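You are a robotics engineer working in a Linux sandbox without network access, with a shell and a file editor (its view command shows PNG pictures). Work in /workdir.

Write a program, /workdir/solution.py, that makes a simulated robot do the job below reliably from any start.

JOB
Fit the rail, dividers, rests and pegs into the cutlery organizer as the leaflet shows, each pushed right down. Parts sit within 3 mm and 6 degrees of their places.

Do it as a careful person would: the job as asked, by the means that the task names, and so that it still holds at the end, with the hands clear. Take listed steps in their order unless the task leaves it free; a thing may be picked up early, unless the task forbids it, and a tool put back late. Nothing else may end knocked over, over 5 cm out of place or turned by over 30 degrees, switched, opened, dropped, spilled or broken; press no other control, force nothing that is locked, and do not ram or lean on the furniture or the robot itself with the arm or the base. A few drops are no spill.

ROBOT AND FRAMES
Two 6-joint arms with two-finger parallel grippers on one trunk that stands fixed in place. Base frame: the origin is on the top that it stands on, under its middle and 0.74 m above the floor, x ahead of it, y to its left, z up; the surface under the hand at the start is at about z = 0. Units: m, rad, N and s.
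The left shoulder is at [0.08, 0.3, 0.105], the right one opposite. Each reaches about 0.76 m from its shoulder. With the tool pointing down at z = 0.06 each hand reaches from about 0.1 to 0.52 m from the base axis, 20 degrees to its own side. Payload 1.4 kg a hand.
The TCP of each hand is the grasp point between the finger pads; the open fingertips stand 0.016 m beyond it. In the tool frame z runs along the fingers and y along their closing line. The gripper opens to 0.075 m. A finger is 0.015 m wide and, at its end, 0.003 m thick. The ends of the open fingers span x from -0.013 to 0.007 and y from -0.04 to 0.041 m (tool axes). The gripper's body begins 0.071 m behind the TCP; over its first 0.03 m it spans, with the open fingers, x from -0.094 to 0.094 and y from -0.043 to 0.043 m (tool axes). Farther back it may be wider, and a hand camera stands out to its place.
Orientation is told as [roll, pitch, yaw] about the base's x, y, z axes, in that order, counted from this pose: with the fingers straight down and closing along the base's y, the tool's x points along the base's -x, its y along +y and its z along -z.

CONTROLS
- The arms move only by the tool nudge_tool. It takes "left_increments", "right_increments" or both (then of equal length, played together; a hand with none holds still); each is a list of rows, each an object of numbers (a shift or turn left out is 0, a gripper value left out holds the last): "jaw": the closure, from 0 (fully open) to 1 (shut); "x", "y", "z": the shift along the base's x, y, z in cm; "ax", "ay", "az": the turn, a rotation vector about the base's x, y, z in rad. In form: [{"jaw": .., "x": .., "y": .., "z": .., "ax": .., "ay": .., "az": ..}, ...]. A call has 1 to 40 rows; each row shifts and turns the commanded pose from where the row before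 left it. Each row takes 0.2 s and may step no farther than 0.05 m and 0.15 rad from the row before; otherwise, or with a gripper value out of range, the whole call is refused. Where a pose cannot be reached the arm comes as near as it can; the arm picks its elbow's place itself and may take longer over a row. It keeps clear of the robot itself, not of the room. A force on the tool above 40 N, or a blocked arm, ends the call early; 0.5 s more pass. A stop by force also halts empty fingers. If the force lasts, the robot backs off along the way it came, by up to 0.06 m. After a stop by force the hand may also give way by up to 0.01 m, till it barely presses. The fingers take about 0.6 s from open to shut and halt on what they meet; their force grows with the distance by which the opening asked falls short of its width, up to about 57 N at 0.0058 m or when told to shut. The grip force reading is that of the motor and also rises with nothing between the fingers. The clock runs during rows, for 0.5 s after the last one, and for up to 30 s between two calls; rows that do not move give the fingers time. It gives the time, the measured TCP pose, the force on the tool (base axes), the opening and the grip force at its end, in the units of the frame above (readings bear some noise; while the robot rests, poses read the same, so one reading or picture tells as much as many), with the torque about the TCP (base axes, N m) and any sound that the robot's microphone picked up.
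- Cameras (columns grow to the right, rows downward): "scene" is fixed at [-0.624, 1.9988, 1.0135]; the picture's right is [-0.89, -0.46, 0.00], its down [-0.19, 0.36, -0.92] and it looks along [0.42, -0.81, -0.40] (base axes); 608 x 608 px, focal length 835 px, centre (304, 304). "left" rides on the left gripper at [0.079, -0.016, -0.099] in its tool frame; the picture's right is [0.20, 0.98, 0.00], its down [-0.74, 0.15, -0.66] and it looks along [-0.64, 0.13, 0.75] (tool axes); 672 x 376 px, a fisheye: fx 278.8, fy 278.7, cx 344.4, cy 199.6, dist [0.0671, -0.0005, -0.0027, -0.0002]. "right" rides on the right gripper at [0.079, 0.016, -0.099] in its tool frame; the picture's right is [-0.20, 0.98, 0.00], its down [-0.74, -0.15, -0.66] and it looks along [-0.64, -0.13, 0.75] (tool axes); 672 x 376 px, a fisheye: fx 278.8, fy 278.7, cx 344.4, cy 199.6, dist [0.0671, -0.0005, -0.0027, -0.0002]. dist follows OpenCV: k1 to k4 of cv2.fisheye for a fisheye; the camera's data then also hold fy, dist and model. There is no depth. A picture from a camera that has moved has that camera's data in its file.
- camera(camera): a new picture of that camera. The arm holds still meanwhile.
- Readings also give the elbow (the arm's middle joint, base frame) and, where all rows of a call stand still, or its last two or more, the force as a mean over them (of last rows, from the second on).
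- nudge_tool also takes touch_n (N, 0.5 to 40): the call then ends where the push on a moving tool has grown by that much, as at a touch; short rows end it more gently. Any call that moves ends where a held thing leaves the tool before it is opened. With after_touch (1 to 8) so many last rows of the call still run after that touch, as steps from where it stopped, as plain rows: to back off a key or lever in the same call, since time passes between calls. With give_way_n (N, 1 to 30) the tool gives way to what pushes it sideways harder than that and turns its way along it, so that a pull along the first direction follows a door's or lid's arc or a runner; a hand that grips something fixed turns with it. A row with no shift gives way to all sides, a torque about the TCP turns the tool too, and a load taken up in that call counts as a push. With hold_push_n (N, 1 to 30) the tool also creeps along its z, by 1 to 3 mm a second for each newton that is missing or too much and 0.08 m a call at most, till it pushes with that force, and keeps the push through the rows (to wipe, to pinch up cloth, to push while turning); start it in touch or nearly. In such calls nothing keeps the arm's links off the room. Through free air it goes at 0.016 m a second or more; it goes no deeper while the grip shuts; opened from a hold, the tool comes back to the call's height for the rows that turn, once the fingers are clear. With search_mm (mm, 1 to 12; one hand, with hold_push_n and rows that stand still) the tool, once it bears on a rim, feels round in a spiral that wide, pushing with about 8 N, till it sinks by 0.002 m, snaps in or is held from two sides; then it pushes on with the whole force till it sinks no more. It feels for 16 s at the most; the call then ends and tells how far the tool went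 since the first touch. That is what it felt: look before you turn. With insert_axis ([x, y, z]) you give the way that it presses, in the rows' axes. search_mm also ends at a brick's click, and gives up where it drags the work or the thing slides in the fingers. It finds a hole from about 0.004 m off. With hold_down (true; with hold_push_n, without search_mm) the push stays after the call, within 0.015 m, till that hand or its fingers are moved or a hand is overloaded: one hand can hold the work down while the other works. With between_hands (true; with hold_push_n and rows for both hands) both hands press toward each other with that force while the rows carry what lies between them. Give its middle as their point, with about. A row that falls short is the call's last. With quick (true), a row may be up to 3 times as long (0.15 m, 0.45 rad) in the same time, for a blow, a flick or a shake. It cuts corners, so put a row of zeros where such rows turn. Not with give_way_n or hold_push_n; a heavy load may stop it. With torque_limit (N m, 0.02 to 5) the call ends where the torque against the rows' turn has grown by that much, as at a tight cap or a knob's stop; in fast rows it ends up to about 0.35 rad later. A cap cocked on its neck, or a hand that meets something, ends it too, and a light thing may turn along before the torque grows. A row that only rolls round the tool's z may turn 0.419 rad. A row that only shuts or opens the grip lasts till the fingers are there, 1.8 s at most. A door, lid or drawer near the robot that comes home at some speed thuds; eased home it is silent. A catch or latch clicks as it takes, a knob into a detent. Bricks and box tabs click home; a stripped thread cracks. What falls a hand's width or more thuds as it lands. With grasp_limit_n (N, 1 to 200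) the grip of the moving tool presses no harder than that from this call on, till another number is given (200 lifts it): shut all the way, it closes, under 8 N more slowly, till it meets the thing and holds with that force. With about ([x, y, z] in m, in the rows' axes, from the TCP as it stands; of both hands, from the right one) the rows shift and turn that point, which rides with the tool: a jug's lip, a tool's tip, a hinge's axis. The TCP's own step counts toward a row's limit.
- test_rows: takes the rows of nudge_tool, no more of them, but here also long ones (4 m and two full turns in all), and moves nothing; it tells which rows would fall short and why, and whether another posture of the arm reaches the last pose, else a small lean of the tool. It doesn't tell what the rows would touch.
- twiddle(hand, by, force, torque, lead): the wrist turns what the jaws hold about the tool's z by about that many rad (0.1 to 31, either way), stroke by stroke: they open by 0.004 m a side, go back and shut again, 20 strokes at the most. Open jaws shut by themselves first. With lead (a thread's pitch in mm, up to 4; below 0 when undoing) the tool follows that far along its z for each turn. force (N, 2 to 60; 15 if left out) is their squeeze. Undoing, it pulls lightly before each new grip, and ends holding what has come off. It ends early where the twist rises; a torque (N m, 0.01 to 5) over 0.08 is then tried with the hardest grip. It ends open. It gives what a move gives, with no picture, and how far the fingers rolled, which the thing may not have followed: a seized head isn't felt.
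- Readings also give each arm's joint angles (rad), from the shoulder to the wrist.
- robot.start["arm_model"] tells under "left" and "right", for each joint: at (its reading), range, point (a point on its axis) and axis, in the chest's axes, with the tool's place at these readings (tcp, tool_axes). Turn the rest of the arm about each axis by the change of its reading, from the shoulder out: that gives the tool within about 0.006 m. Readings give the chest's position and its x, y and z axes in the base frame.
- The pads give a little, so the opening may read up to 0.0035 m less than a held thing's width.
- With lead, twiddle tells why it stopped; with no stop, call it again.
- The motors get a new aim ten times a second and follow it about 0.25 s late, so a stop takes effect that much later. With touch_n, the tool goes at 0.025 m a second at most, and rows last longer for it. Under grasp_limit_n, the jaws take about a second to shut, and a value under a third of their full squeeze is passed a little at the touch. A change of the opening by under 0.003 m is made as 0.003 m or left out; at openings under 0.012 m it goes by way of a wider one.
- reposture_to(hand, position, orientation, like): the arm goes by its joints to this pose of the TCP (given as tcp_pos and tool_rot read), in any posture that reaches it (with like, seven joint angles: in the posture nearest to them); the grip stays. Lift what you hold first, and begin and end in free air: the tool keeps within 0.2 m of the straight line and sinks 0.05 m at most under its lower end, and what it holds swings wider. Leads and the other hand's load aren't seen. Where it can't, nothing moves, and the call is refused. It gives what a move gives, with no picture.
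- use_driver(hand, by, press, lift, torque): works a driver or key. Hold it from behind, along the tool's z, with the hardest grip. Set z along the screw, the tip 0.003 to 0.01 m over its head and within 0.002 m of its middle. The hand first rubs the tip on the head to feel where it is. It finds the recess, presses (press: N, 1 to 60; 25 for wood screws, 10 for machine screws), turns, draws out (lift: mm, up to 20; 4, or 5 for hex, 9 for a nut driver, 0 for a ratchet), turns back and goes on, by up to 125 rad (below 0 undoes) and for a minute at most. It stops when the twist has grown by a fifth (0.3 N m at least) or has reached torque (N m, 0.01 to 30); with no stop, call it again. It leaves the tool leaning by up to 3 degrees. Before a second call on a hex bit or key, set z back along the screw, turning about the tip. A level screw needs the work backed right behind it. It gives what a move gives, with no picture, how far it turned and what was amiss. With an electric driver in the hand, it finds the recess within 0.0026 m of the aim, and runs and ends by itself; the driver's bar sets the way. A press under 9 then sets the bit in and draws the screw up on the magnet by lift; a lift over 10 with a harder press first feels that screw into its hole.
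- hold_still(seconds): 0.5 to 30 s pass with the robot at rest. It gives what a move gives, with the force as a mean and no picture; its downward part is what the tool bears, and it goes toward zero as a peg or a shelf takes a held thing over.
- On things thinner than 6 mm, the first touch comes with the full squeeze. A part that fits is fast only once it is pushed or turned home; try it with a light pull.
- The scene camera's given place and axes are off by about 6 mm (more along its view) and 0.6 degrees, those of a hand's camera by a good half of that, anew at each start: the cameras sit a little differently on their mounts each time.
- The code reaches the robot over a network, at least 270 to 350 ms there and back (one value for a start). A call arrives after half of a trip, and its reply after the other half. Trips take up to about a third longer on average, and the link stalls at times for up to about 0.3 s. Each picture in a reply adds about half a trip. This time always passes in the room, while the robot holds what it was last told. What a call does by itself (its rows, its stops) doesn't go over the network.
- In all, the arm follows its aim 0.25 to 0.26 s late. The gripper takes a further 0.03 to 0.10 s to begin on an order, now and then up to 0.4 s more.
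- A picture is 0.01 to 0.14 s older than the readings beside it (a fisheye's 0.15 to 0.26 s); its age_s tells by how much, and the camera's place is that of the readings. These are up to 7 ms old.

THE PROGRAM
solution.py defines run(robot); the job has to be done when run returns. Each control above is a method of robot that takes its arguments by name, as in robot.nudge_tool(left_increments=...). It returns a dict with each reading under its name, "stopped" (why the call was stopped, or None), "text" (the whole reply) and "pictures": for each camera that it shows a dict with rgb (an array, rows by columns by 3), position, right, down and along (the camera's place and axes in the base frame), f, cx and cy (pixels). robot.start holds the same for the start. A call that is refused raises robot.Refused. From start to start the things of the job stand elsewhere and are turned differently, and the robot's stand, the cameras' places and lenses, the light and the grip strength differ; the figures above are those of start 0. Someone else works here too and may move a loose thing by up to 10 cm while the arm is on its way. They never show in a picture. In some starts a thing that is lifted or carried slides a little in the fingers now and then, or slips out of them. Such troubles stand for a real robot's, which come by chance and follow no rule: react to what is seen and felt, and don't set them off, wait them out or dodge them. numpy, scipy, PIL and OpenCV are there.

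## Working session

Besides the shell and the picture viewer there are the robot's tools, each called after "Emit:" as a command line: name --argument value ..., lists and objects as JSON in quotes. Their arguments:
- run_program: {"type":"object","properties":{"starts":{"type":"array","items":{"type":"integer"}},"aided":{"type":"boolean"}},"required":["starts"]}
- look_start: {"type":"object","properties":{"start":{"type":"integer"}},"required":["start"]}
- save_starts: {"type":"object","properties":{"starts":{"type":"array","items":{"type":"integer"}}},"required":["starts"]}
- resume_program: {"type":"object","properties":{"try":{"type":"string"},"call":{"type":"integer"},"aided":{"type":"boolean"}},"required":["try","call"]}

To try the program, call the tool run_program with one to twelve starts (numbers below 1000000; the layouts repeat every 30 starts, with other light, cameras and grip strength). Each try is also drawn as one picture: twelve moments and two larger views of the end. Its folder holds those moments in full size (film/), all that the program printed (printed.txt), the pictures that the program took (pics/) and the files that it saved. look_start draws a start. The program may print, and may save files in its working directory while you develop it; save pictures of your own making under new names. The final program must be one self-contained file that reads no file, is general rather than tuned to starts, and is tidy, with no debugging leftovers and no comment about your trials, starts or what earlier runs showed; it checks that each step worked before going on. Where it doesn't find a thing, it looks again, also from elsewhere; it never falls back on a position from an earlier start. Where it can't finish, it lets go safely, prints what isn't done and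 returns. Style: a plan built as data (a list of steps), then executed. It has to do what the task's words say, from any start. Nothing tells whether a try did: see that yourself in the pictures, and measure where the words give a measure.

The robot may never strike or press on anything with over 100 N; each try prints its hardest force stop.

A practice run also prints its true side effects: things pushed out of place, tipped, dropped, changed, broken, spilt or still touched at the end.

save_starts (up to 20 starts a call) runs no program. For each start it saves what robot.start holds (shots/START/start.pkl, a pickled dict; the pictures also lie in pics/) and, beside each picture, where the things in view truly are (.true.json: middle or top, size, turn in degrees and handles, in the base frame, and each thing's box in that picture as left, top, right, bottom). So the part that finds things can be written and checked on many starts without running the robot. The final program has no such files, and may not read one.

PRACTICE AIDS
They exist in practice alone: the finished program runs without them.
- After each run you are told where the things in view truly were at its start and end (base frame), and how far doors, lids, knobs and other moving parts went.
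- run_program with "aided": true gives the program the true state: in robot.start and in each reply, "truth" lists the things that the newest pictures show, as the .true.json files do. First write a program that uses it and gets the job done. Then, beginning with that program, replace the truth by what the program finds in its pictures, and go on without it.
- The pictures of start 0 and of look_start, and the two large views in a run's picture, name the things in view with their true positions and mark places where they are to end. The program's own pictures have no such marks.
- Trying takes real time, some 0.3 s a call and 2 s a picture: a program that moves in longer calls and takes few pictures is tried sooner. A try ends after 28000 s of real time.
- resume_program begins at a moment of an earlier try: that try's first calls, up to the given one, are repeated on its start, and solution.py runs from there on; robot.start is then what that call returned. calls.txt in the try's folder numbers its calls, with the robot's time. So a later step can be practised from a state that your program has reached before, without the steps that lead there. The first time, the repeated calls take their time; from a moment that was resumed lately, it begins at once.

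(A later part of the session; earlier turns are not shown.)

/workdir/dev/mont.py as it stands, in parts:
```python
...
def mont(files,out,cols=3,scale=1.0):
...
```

View /workdir/pics/b.png

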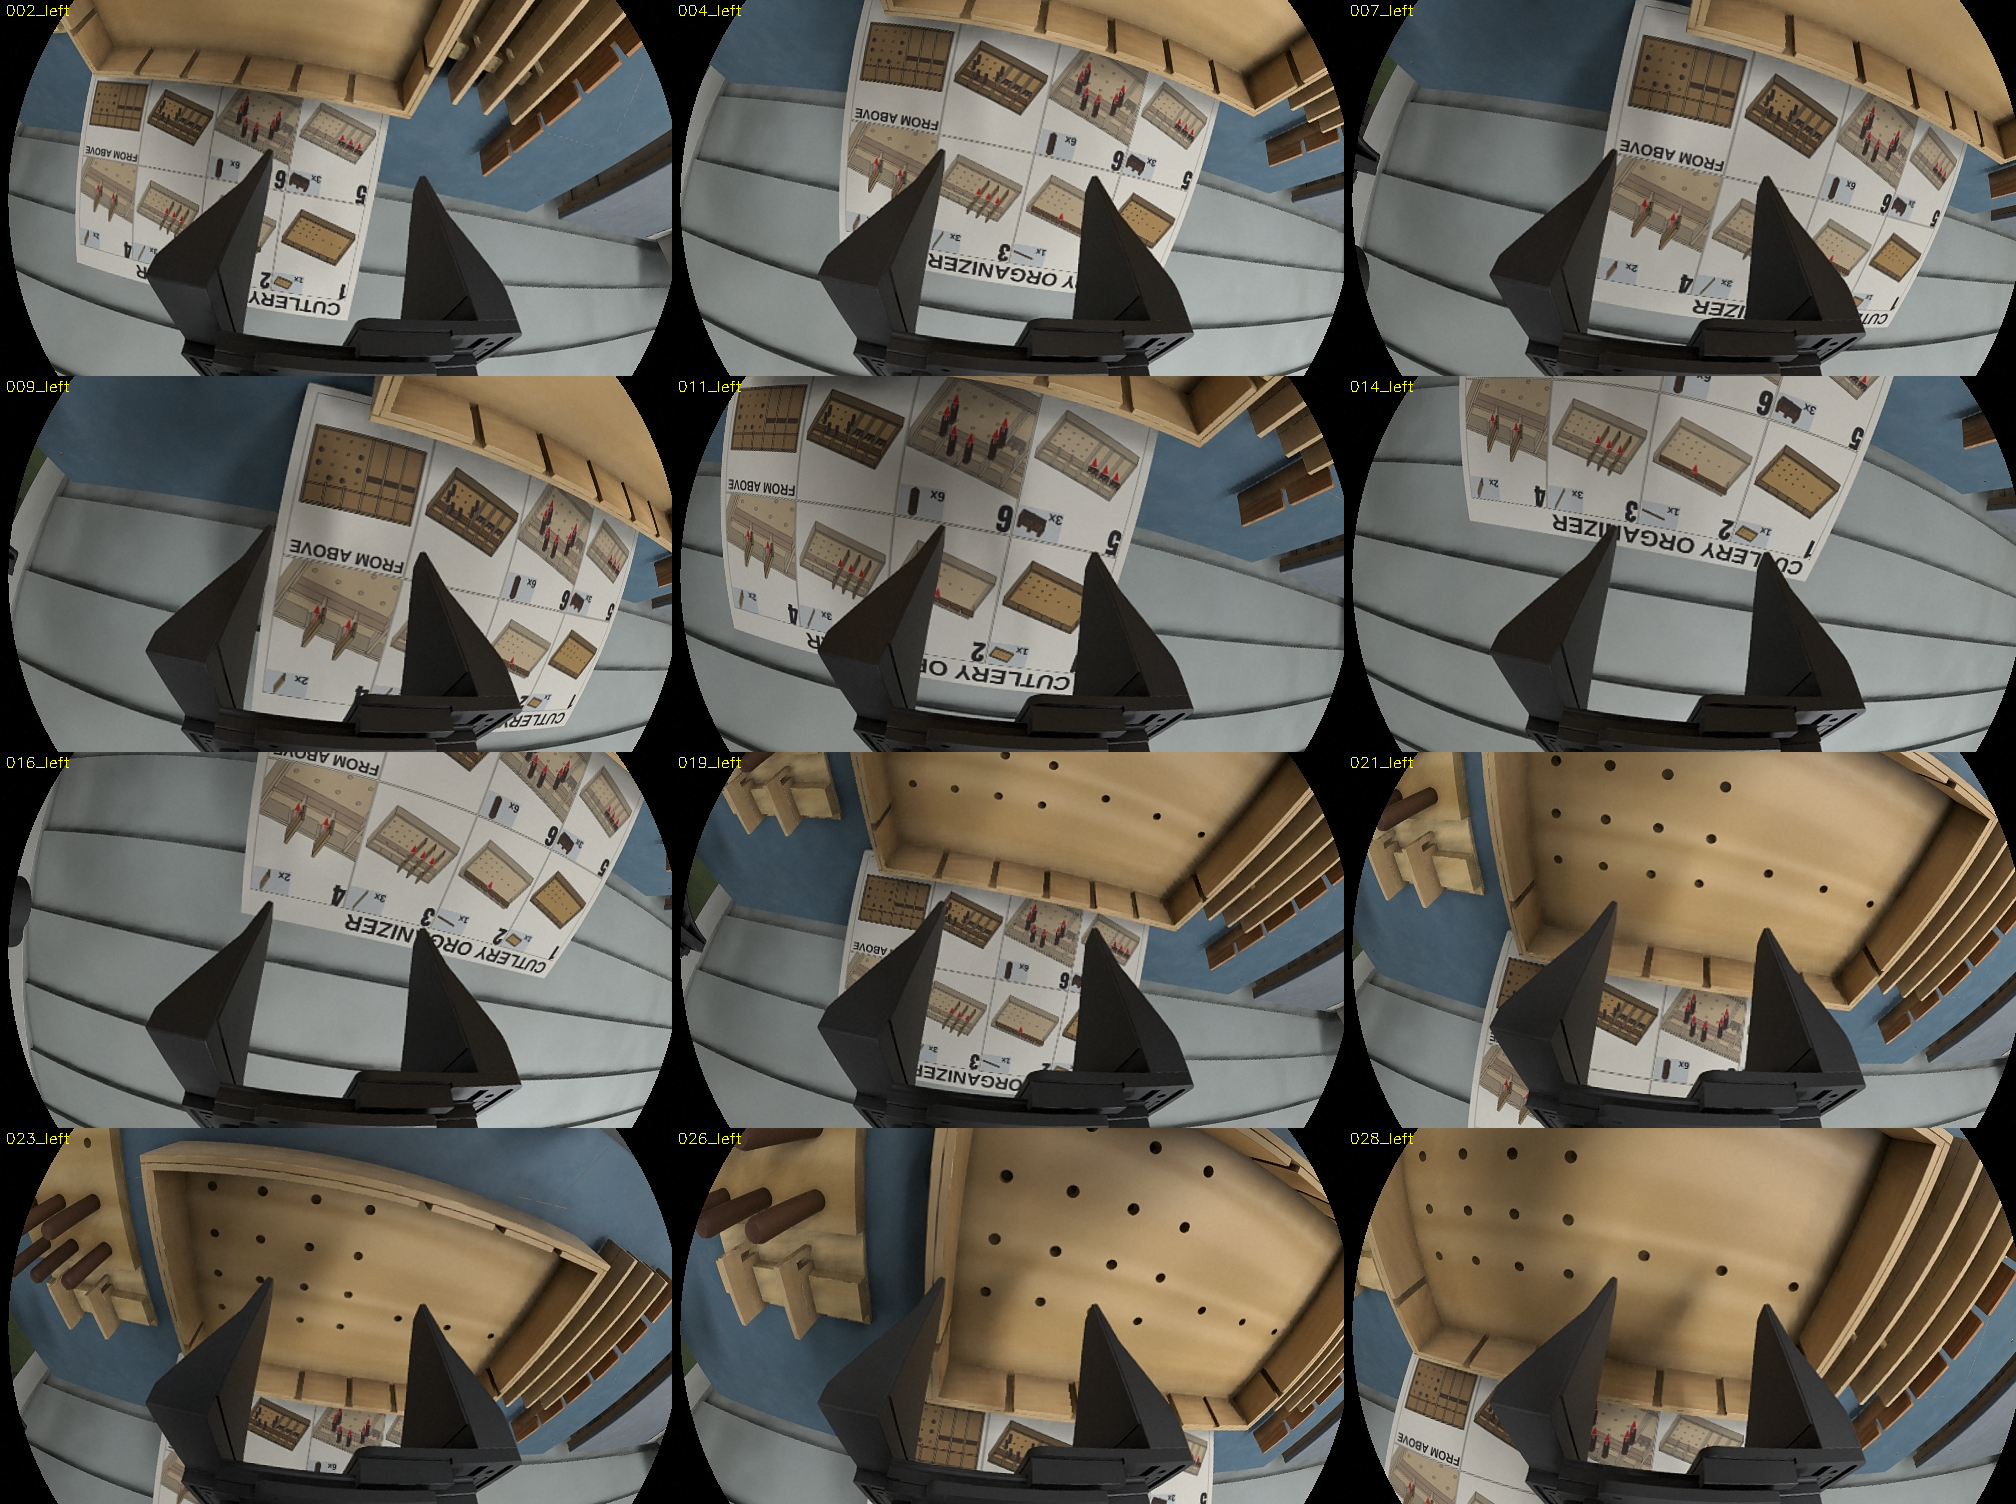

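View /workdir/pics/a.png

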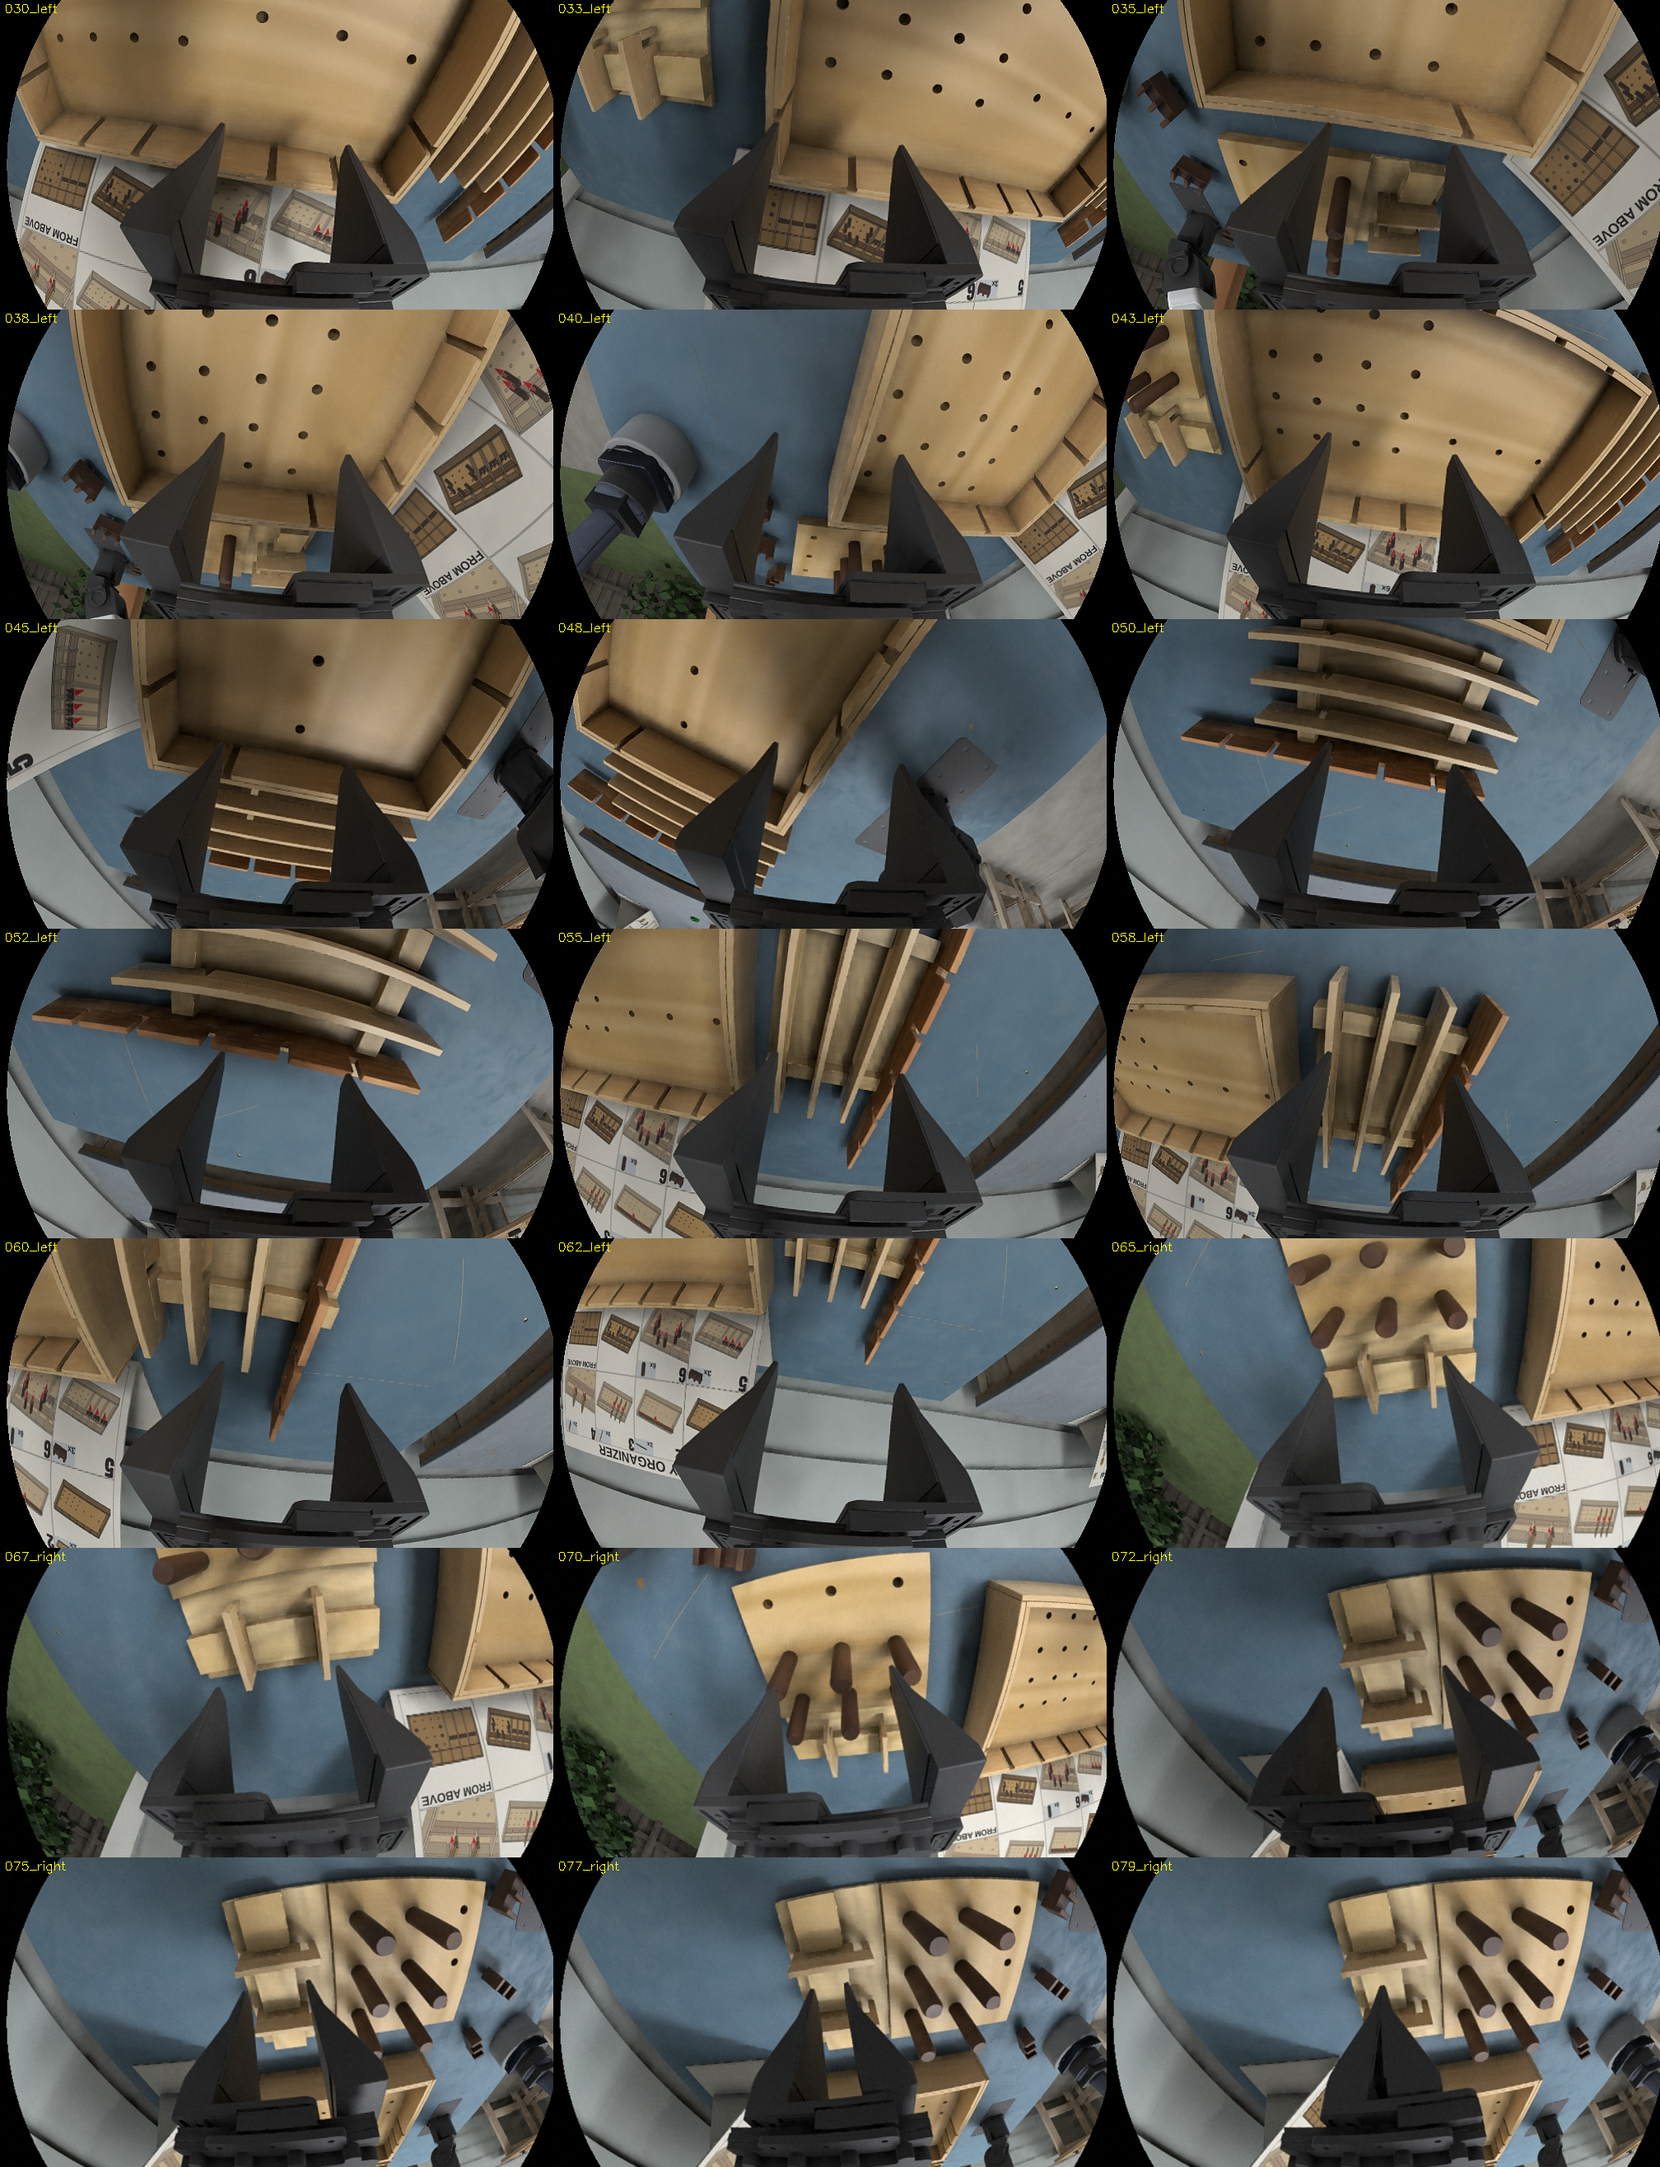

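```bash
cd /workdir; cat > dev/view.py <<'EOF'
import cv2,numpy as np,json,sys
def load(f):
    j=json.load(open(f[:-4]+'.json')); j={k:(np.array(v) if isinstance(v,list) else v) for k,v in j.items()}
    j['bgr']=cv2.imread(f); j['R']=np.stack([j['right'],j['down'],j['along']],1); return j
def proj_c(c,P):
    P=np.asarray(P,float)
    if 'dist' not in c: return np.stack([c['f']*P[...,0]/P[...,2]+c['cx'],c['f']*P[...,1]/P[...,2]+c['cy']],-1)
    r=np.hypot(P[...,0],P[...,1]); th=np.arctan2(r,P[...,2]); k=c['dist']; t2=th*th
    d=th*(1+t2*(k[0]+t2*(k[1]+t2*(k[2]+t2*k[3]))))/np.maximum(r,1e-12)
    return np.stack([c['f']*P[...,0]*d+c['cx'],c['fy']*P[...,1]*d+c['cy']],-1)
def ray_c(c,uv):
    uv=np.asarray(uv,float); x=(uv[...,0]-c['cx'])/c['f']; y=(uv[...,1]-c['cy'])/c.get('fy',c['f'])
    if 'dist' not in c:
        v=np.stack([x,y,np.ones_like(x)],-1); return v/np.linalg.norm(v,axis=-1,keepdims=True)
    d=np.hypot(x,y); th=d.copy(); k=c['dist']
    for i in range(12):
        t2=th*th; th=d/(1+t2*(k[0]+t2*(k[1]+t2*(k[2]+t2*k[3]))))
    s=np.sin(th)/np.maximum(d,1e-12)
    return np.stack([x*s,y*s,np.cos(th)],-1)
def virt(c,uv,f=1500,w=900,h=700,flip=True):
    z=ray_c(c,uv); x=np.cross([0,1,0],z); x/=np.linalg.norm(x); y=np.cross(z,x)
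    if flip: x,y=-x,-y
    U,V=np.meshgrid(np.arange(w)-w/2,np.arange(h)-h/2)
    m=proj_c(c,U[...,None]*x+V[...,None]*y+f*z).astype(np.float32)
    return cv2.remap(c['bgr'],m[...,0],m[...,1],cv2.INTER_CUBIC)
EOF
python3 -c "
import sys; sys.path.insert(0,'dev')
from view import *; from mont import mont
import glob
a=load('runs/005_start26/pics/009_left.png'); print(sorted(glob.glob('runs/005_start9/pics/*left.png'))[:6])
b=load(sorted(glob.glob('runs/005_start9/pics/*left.png'))[3])
c=load('runs/005_start26/pics/011_left.png')
mont([virt(a,[365,100],1800),virt(b,[365,100],1000),virt(c,[300,50],1800),virt(c,[420,80],1800),virt(a,[335,240],1500),virt(a,[480,135],1800)],'pics/a.png',2)
"
```

```text
['runs/005_start9/pics/000_left.png', 'runs/005_start9/pics/002_left.png', 'runs/005_start9/pics/004_left.png', 'runs/005_start9/pics/007_left.png', 'runs/005_start9/pics/009_left.png', 'runs/005_start9/pics/011_left.png']
```

View /workdir/pics/a.png

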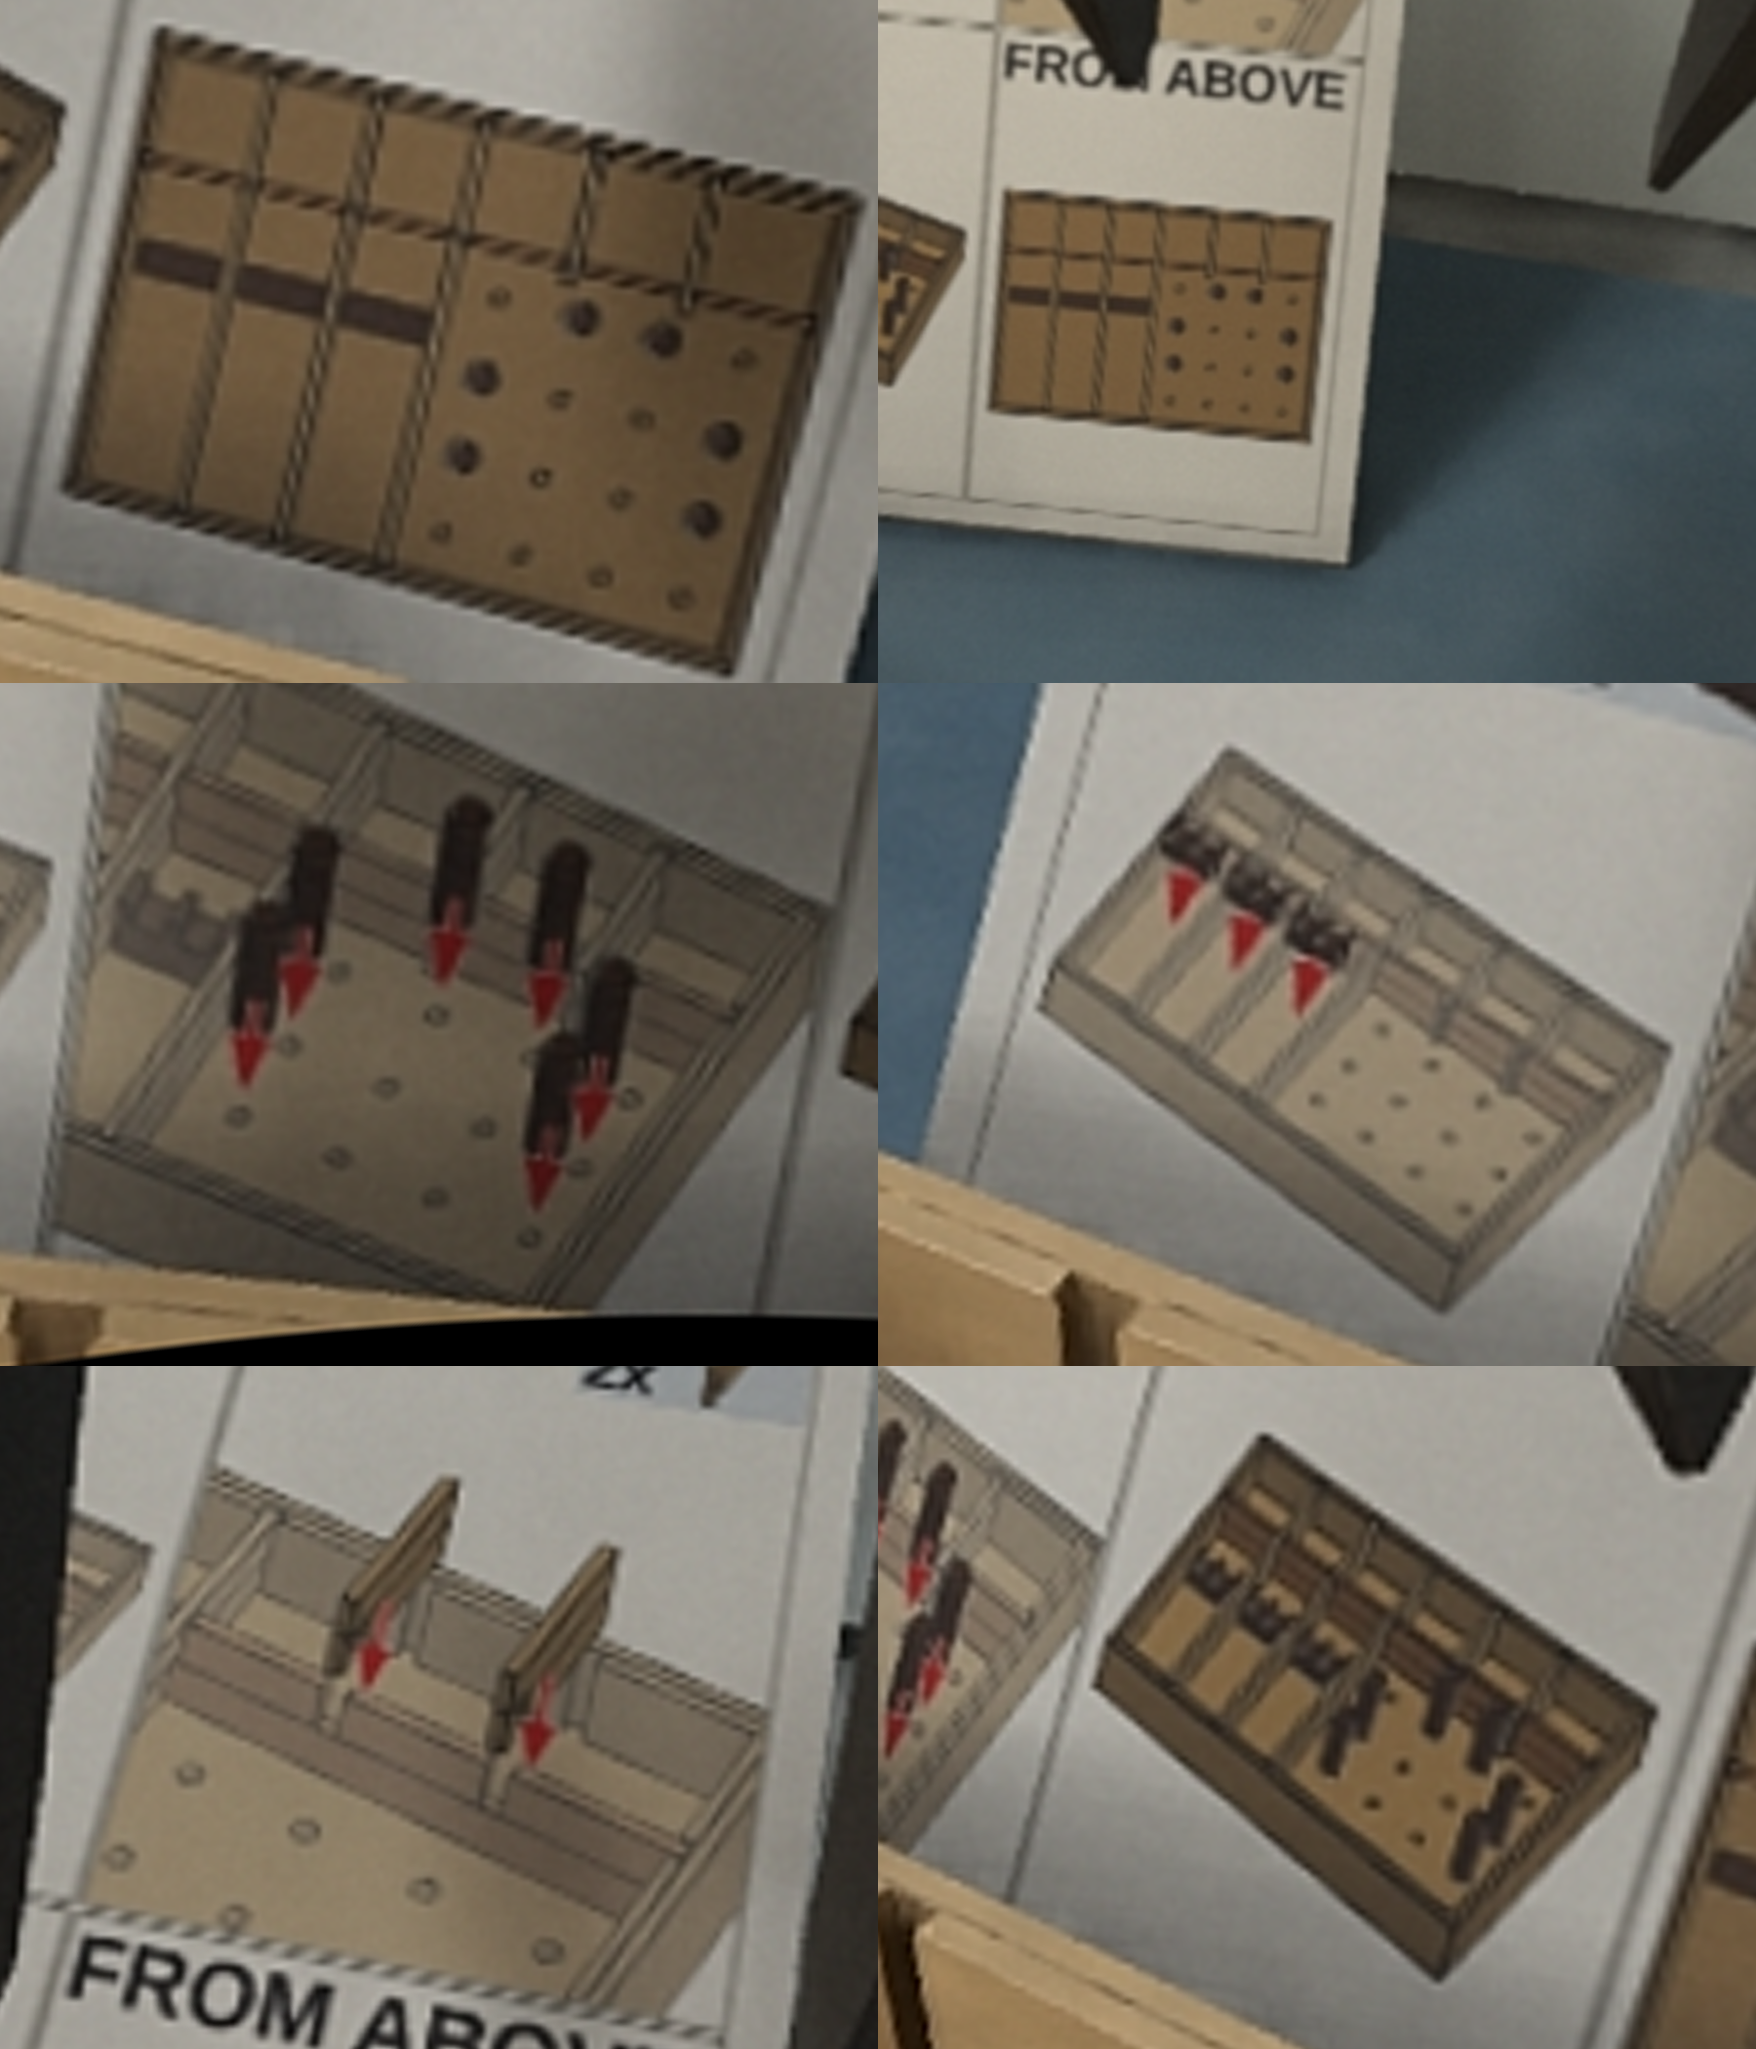

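```bash
cd /workdir; cat >> dev/view.py <<'EOF'
def rz(a): c,s=np.cos(a),np.sin(a); return np.array([[c,-s,0],[s,c,0],[0,0,1]])
def plane_view(c,Rc,pc,org,ex,ey,xr,yr,res=0.0005,grid=0.02):
    xs=np.arange(xr[0],xr[1],res); ys=np.arange(yr[1],yr[0],-res)
    X,Y=np.meshgrid(xs,ys); P=np.array(org)+X[...,None]*np.array(ex)+Y[...,None]*np.array(ey)
    m=proj_c(c,(P-pc)@Rc).astype(np.float32)
    im=cv2.remap(c['bgr'],m[...,0],m[...,1],cv2.INTER_CUBIC)
    if grid:
        for x in np.arange(np.ceil(xr[0]/grid),xr[1]/grid)*grid:
            u=int(round((x-xr[0])/res)); cv2.line(im,(u,0),(u,8),(0,255,255)); cv2.putText(im,'%d'%round(x*1000),(u-12,20),0,0.35,(0,255,255))
            for y in np.arange(np.ceil(yr[0]/grid),yr[1]/grid)*grid:
                v=int(round((yr[1]-y)/res)); cv2.circle(im,(u,v),1,(0,0,255),-1)
        for y in np.arange(np.ceil(yr[0]/grid),yr[1]/grid)*grid:
            v=int(round((yr[1]-y)/res)); cv2.putText(im,'%d'%round(y*1000),(0,v+4),0,0.35,(0,255,255))
    return im
EOF
python3 -c "
import sys; sys.path.insert(0,'dev')
from view import *; from mont import mont
R=rz(np.radians(-89)); ims=[]
for n in ('021','023','028','038'):
    c=load(f'runs/005_start26/pics/{n}_left.png')
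    ims.append(plane_view(c,c['R'],c['position'],[0.331,0.18,0.015],R[:,0],R[:,1],(-0.22,0.22),(-0.16,0.16)))
mont(ims,'pics/a.png',2)
"
```

```text
(no output)
```

View /workdir/pics/a.png

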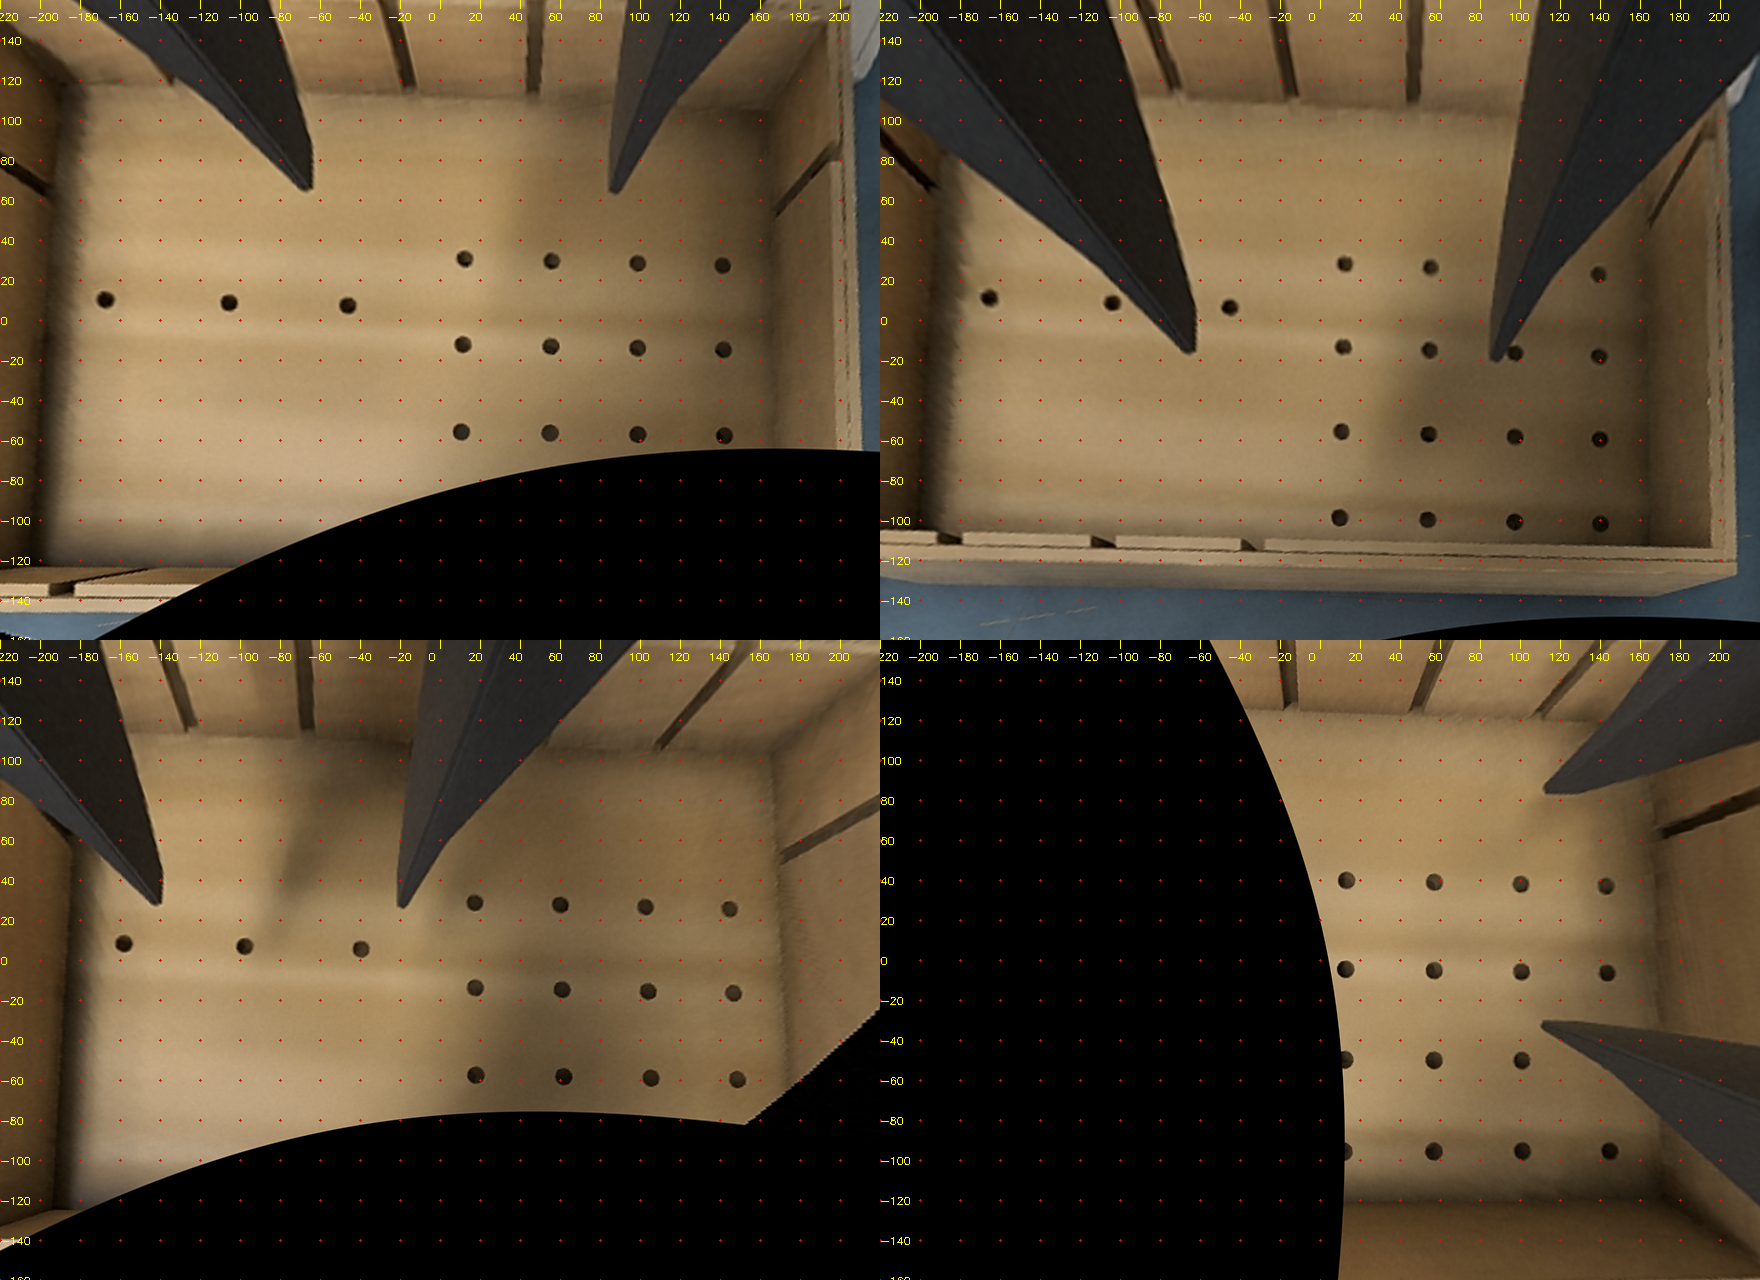

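```bash
cd /workdir; cat > dev/geo1.py <<'EOF'
import sys,glob; sys.path.insert(0,'dev')
from view import *; from mont import mont
from scipy.optimize import least_squares
from scipy.spatial.transform import Rotation as Rot
import pickle
np.set_printoptions(precision=4,suppress=True,linewidth=150)
def blobs(c):
    g=cv2.GaussianBlur(c['bgr'][...,2].astype(np.float32),(0,0),0.5)
    bg=cv2.morphologyEx(cv2.GaussianBlur(g,(0,0),1.0),cv2.MORPH_CLOSE,cv2.getStructuringElement(cv2.MORPH_ELLIPSE,(25,25)))
    r=g/np.maximum(bg,1)
    n,lab,st,cen=cv2.connectedComponentsWithStats((r<0.72).astype(np.uint8))
    out=[]
    for i in range(1,n):
        x,y,w,h,a=st[i]
        if not(12<a<400) or x<2 or y<2 or y+h>373: continue
        m=(lab==i); M=cv2.moments(m.astype(np.uint8)); C=np.array([[M['mu20'],M['mu11']],[M['mu11'],M['mu02']]])/a
        ev=np.linalg.eigvalsh(C)
        if a/(4*np.pi*np.sqrt(ev.prod()+1e-9))<0.95 or ev[1]>6*ev[0]: continue
        md=cv2.dilate(m.astype(np.uint8),np.ones((3,3)))>0
        wgt=np.clip((0.85-r)/0.3,0,1)*md
        ys,xs=np.nonzero(md); ww=wgt[ys,xs]
        out.append([(xs*ww).sum()/ww.sum(),(ys*ww).sum()/ww.sum(),a])
    return np.array(out).reshape(-1,3)
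def holes(p):
    pu,pv,u0,v0,vr,ur=p
    return np.array([[u0+pu*i,v0-pv*j,0.015] for j in range(4) for i in range(4)]+[[ur-0.06*i,vr,0.015] for i in range(3)])
p0=[0.044,0.044,0.026,0.038,0.015,-0.03]
def assoc(c,R,t,H):
    b=blobs(c); 
    if len(b)<5: return None
    d=ray_c(c,b[:,:2])@R.T; P=t+d*((0.015-t[2])/d[:,2])[:,None]
    D=H[None,:,:2]-P[:,None,:2]; cand=D[np.linalg.norm(D,axis=2)<0.022]
    if not len(cand): return None
    s=max(cand,key=lambda s:(np.linalg.norm(D-s,axis=2).min(1)<0.005).sum())
    dist=np.linalg.norm(D-s,axis=2); j=dist.argmin(1); ok=dist.min(1)<0.009
    return (b[ok,:2],j[ok]) if ok.sum()>=6 else None
if __name__=='__main__':
    obs=[]
    for run,cen,yaw in (('005_start26',[0.331,0.18,0],-89),('005_start9',[0.279,0.29,0],-95)):
        Rt=rz(np.radians(yaw))
        for f in sorted(glob.glob(f'runs/{run}/pics/*_left.png')):
            c=load(f); R=Rt.T@c['R']; t=Rt.T@(c['position']-cen)
            a=assoc(c,R,t,holes(p0))
            if a: obs.append((f,c,R,t,a,Rt))
    def res(x):
        H=holes([x[0],x[1],x[2],0.038,x[3],-0.03]); out=[]
        for k,(f,c,R,t,(uv,j),Rt) in enumerate(obs):
            y=x[6+6*k:12+6*k]; Rk=Rot.from_rotvec(y[:3]).as_matrix()@R
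            out+= [(proj_c(c,(H[j]-t-y[3:])@Rk)+x[4:6]*0-uv).ravel(),y*np.array([1,1,1,5,5,5])]
        return np.concatenate(out)
    s=least_squares(res,np.r_[0.044,0.044,0.026,0.015,0,0,np.zeros(6*len(obs))],loss='soft_l1',f_scale=0.3,x_scale=0.01)
    print(s.x[:6],np.median(abs(s.fun)))
    poses={}
    for k,(f,c,R,t,(uv,j),Rt) in enumerate(obs):
        y=s.x[6+6*k:12+6*k]; Rk=Rot.from_rotvec(y[:3]).as_matrix()@R; H=holes([s.x[0],s.x[1],s.x[2],0.038,s.x[3],-0.03])
        print(f[9:],len(j),'rot deg',np.degrees(Rt@y[:3]).round(2),'t mm',(Rt@y[3:]*1000).round(1),'rms',np.std(proj_c(c,(H[j]-t-y[3:])@Rk)-uv).round(2))
        poses[f]=(Rk,t+y[3:])
    pickle.dump(poses,open('dev/poses1.pkl','wb'))
EOF
python3 dev/geo1.py
```

```text
[ 0.045   0.045   0.0287  0.0119  0.2914 -0.2457] 0.037891299082531305
start26/pics/000_left.png 6 rot deg [-0.73 -8.34  0.45] t mm [-24.3  -4.6  -4.5] rms 0.13
start26/pics/019_left.png 8 rot deg [-1.98 -2.6   0.47] t mm [ -7.3 -13.5   5.3] rms 0.15
start26/pics/021_left.png 15 rot deg [-1.64 -2.87  0.64] t mm [ -7.2 -12.4   2.2] rms 0.11
start26/pics/023_left.png 16 rot deg [-1.9  -2.72  0.77] t mm [ -9.4 -13.    2.1] rms 0.1
start26/pics/026_left.png 15 rot deg [-1.87 -2.85  0.97] t mm [ -7.  -14.7   0.7] rms 0.07
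start26/pics/028_left.png 15 rot deg [-1.07 -3.2   0.85] t mm [-6.3 -6.8 -0.3] rms 0.16
start26/pics/030_left.png 7 rot deg [-1.22 -2.    0.63] t mm [-1.7 -7.1  1.3] rms 0.27
start26/pics/033_left.png 9 rot deg [-2.04 -2.64  0.6 ] t mm [ -6.8 -14.5   0.5] rms 0.04
start26/pics/038_left.png 13 rot deg [-1.79 -1.96  0.82] t mm [ -8.3 -10.6   0.4] rms 0.09
start26/pics/040_left.png 16 rot deg [-2.45 -1.27  0.62] t mm [-14.1 -12.7  -1.3] rms 0.07
start26/pics/043_left.png 16 rot deg [-1.73 -2.84  0.73] t mm [ -7.9 -12.4   1.6] rms 0.12
start26/pics/055_left.png 6 rot deg [-0.05 -3.02  0.75] t mm [-6.8  3.4 -3.1] rms 0.16
start26/pics/058_left.png 9 rot deg [ 1.2  -3.05  0.95] t mm [-14.    2.7   2.6] rms 0.41
start9/pics/021_left.png 6 rot deg [ 1.4  -0.87 -1.95] t mm [-3.9 -6.6 10.9] rms 0.03
start9/pics/023_left.png 13 rot deg [ 1.54 -0.96 -1.68] t mm [-6.3 -5.3 10.5] rms 0.06
start9/pics/025_left.png 8 rot deg [ 1.32 -1.68 -2.02] t mm [-4.7 -9.4  9. ] rms 0.05
start9/pics/028_left.png 8 rot deg [ 0.95 -0.58 -1.89] t mm [-1.2 -3.8  9.7] rms 0.03
start9/pics/035_left.png 8 rot deg [ 1.41 -1.65 -1.77] t mm [ 1.6 -9.2 14. ] rms 0.05
start9/pics/037_left.png 14 rot deg [ 1.36 -1.21 -1.69] t mm [ 3.  -5.5 15. ] rms 0.43
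start9/pics/039_left.png 14 rot deg [ 0.86 -1.89 -1.72] t mm [-0.5 -4.  12.5] rms 0.06
start9/pics/042_left.png 9 rot deg [ 1.47 -0.79 -1.93] t mm [-4.3 -6.  10.5] rms 0.04
```

```bash
cd /workdir; python3 -c "
import sys; sys.path.insert(0,'dev')
from view import *; from mont import mont
import pickle
P=pickle.load(open('dev/poses1.pkl','rb')); ims=[]
for n in ('26/pics/023','26/pics/028','26/pics/038','9/pics/023'):
    f=f'runs/005_start{n}_left.png'; c=load(f)
    ims.append(plane_view(c,*P[f],[0,0,0.059],[1,0,0],[0,1,0],(-0.21,0.21),(-0.15,0.15),0.0004))
mont(ims,'pics/a.png',2)
"
```

```text
(no output)
```

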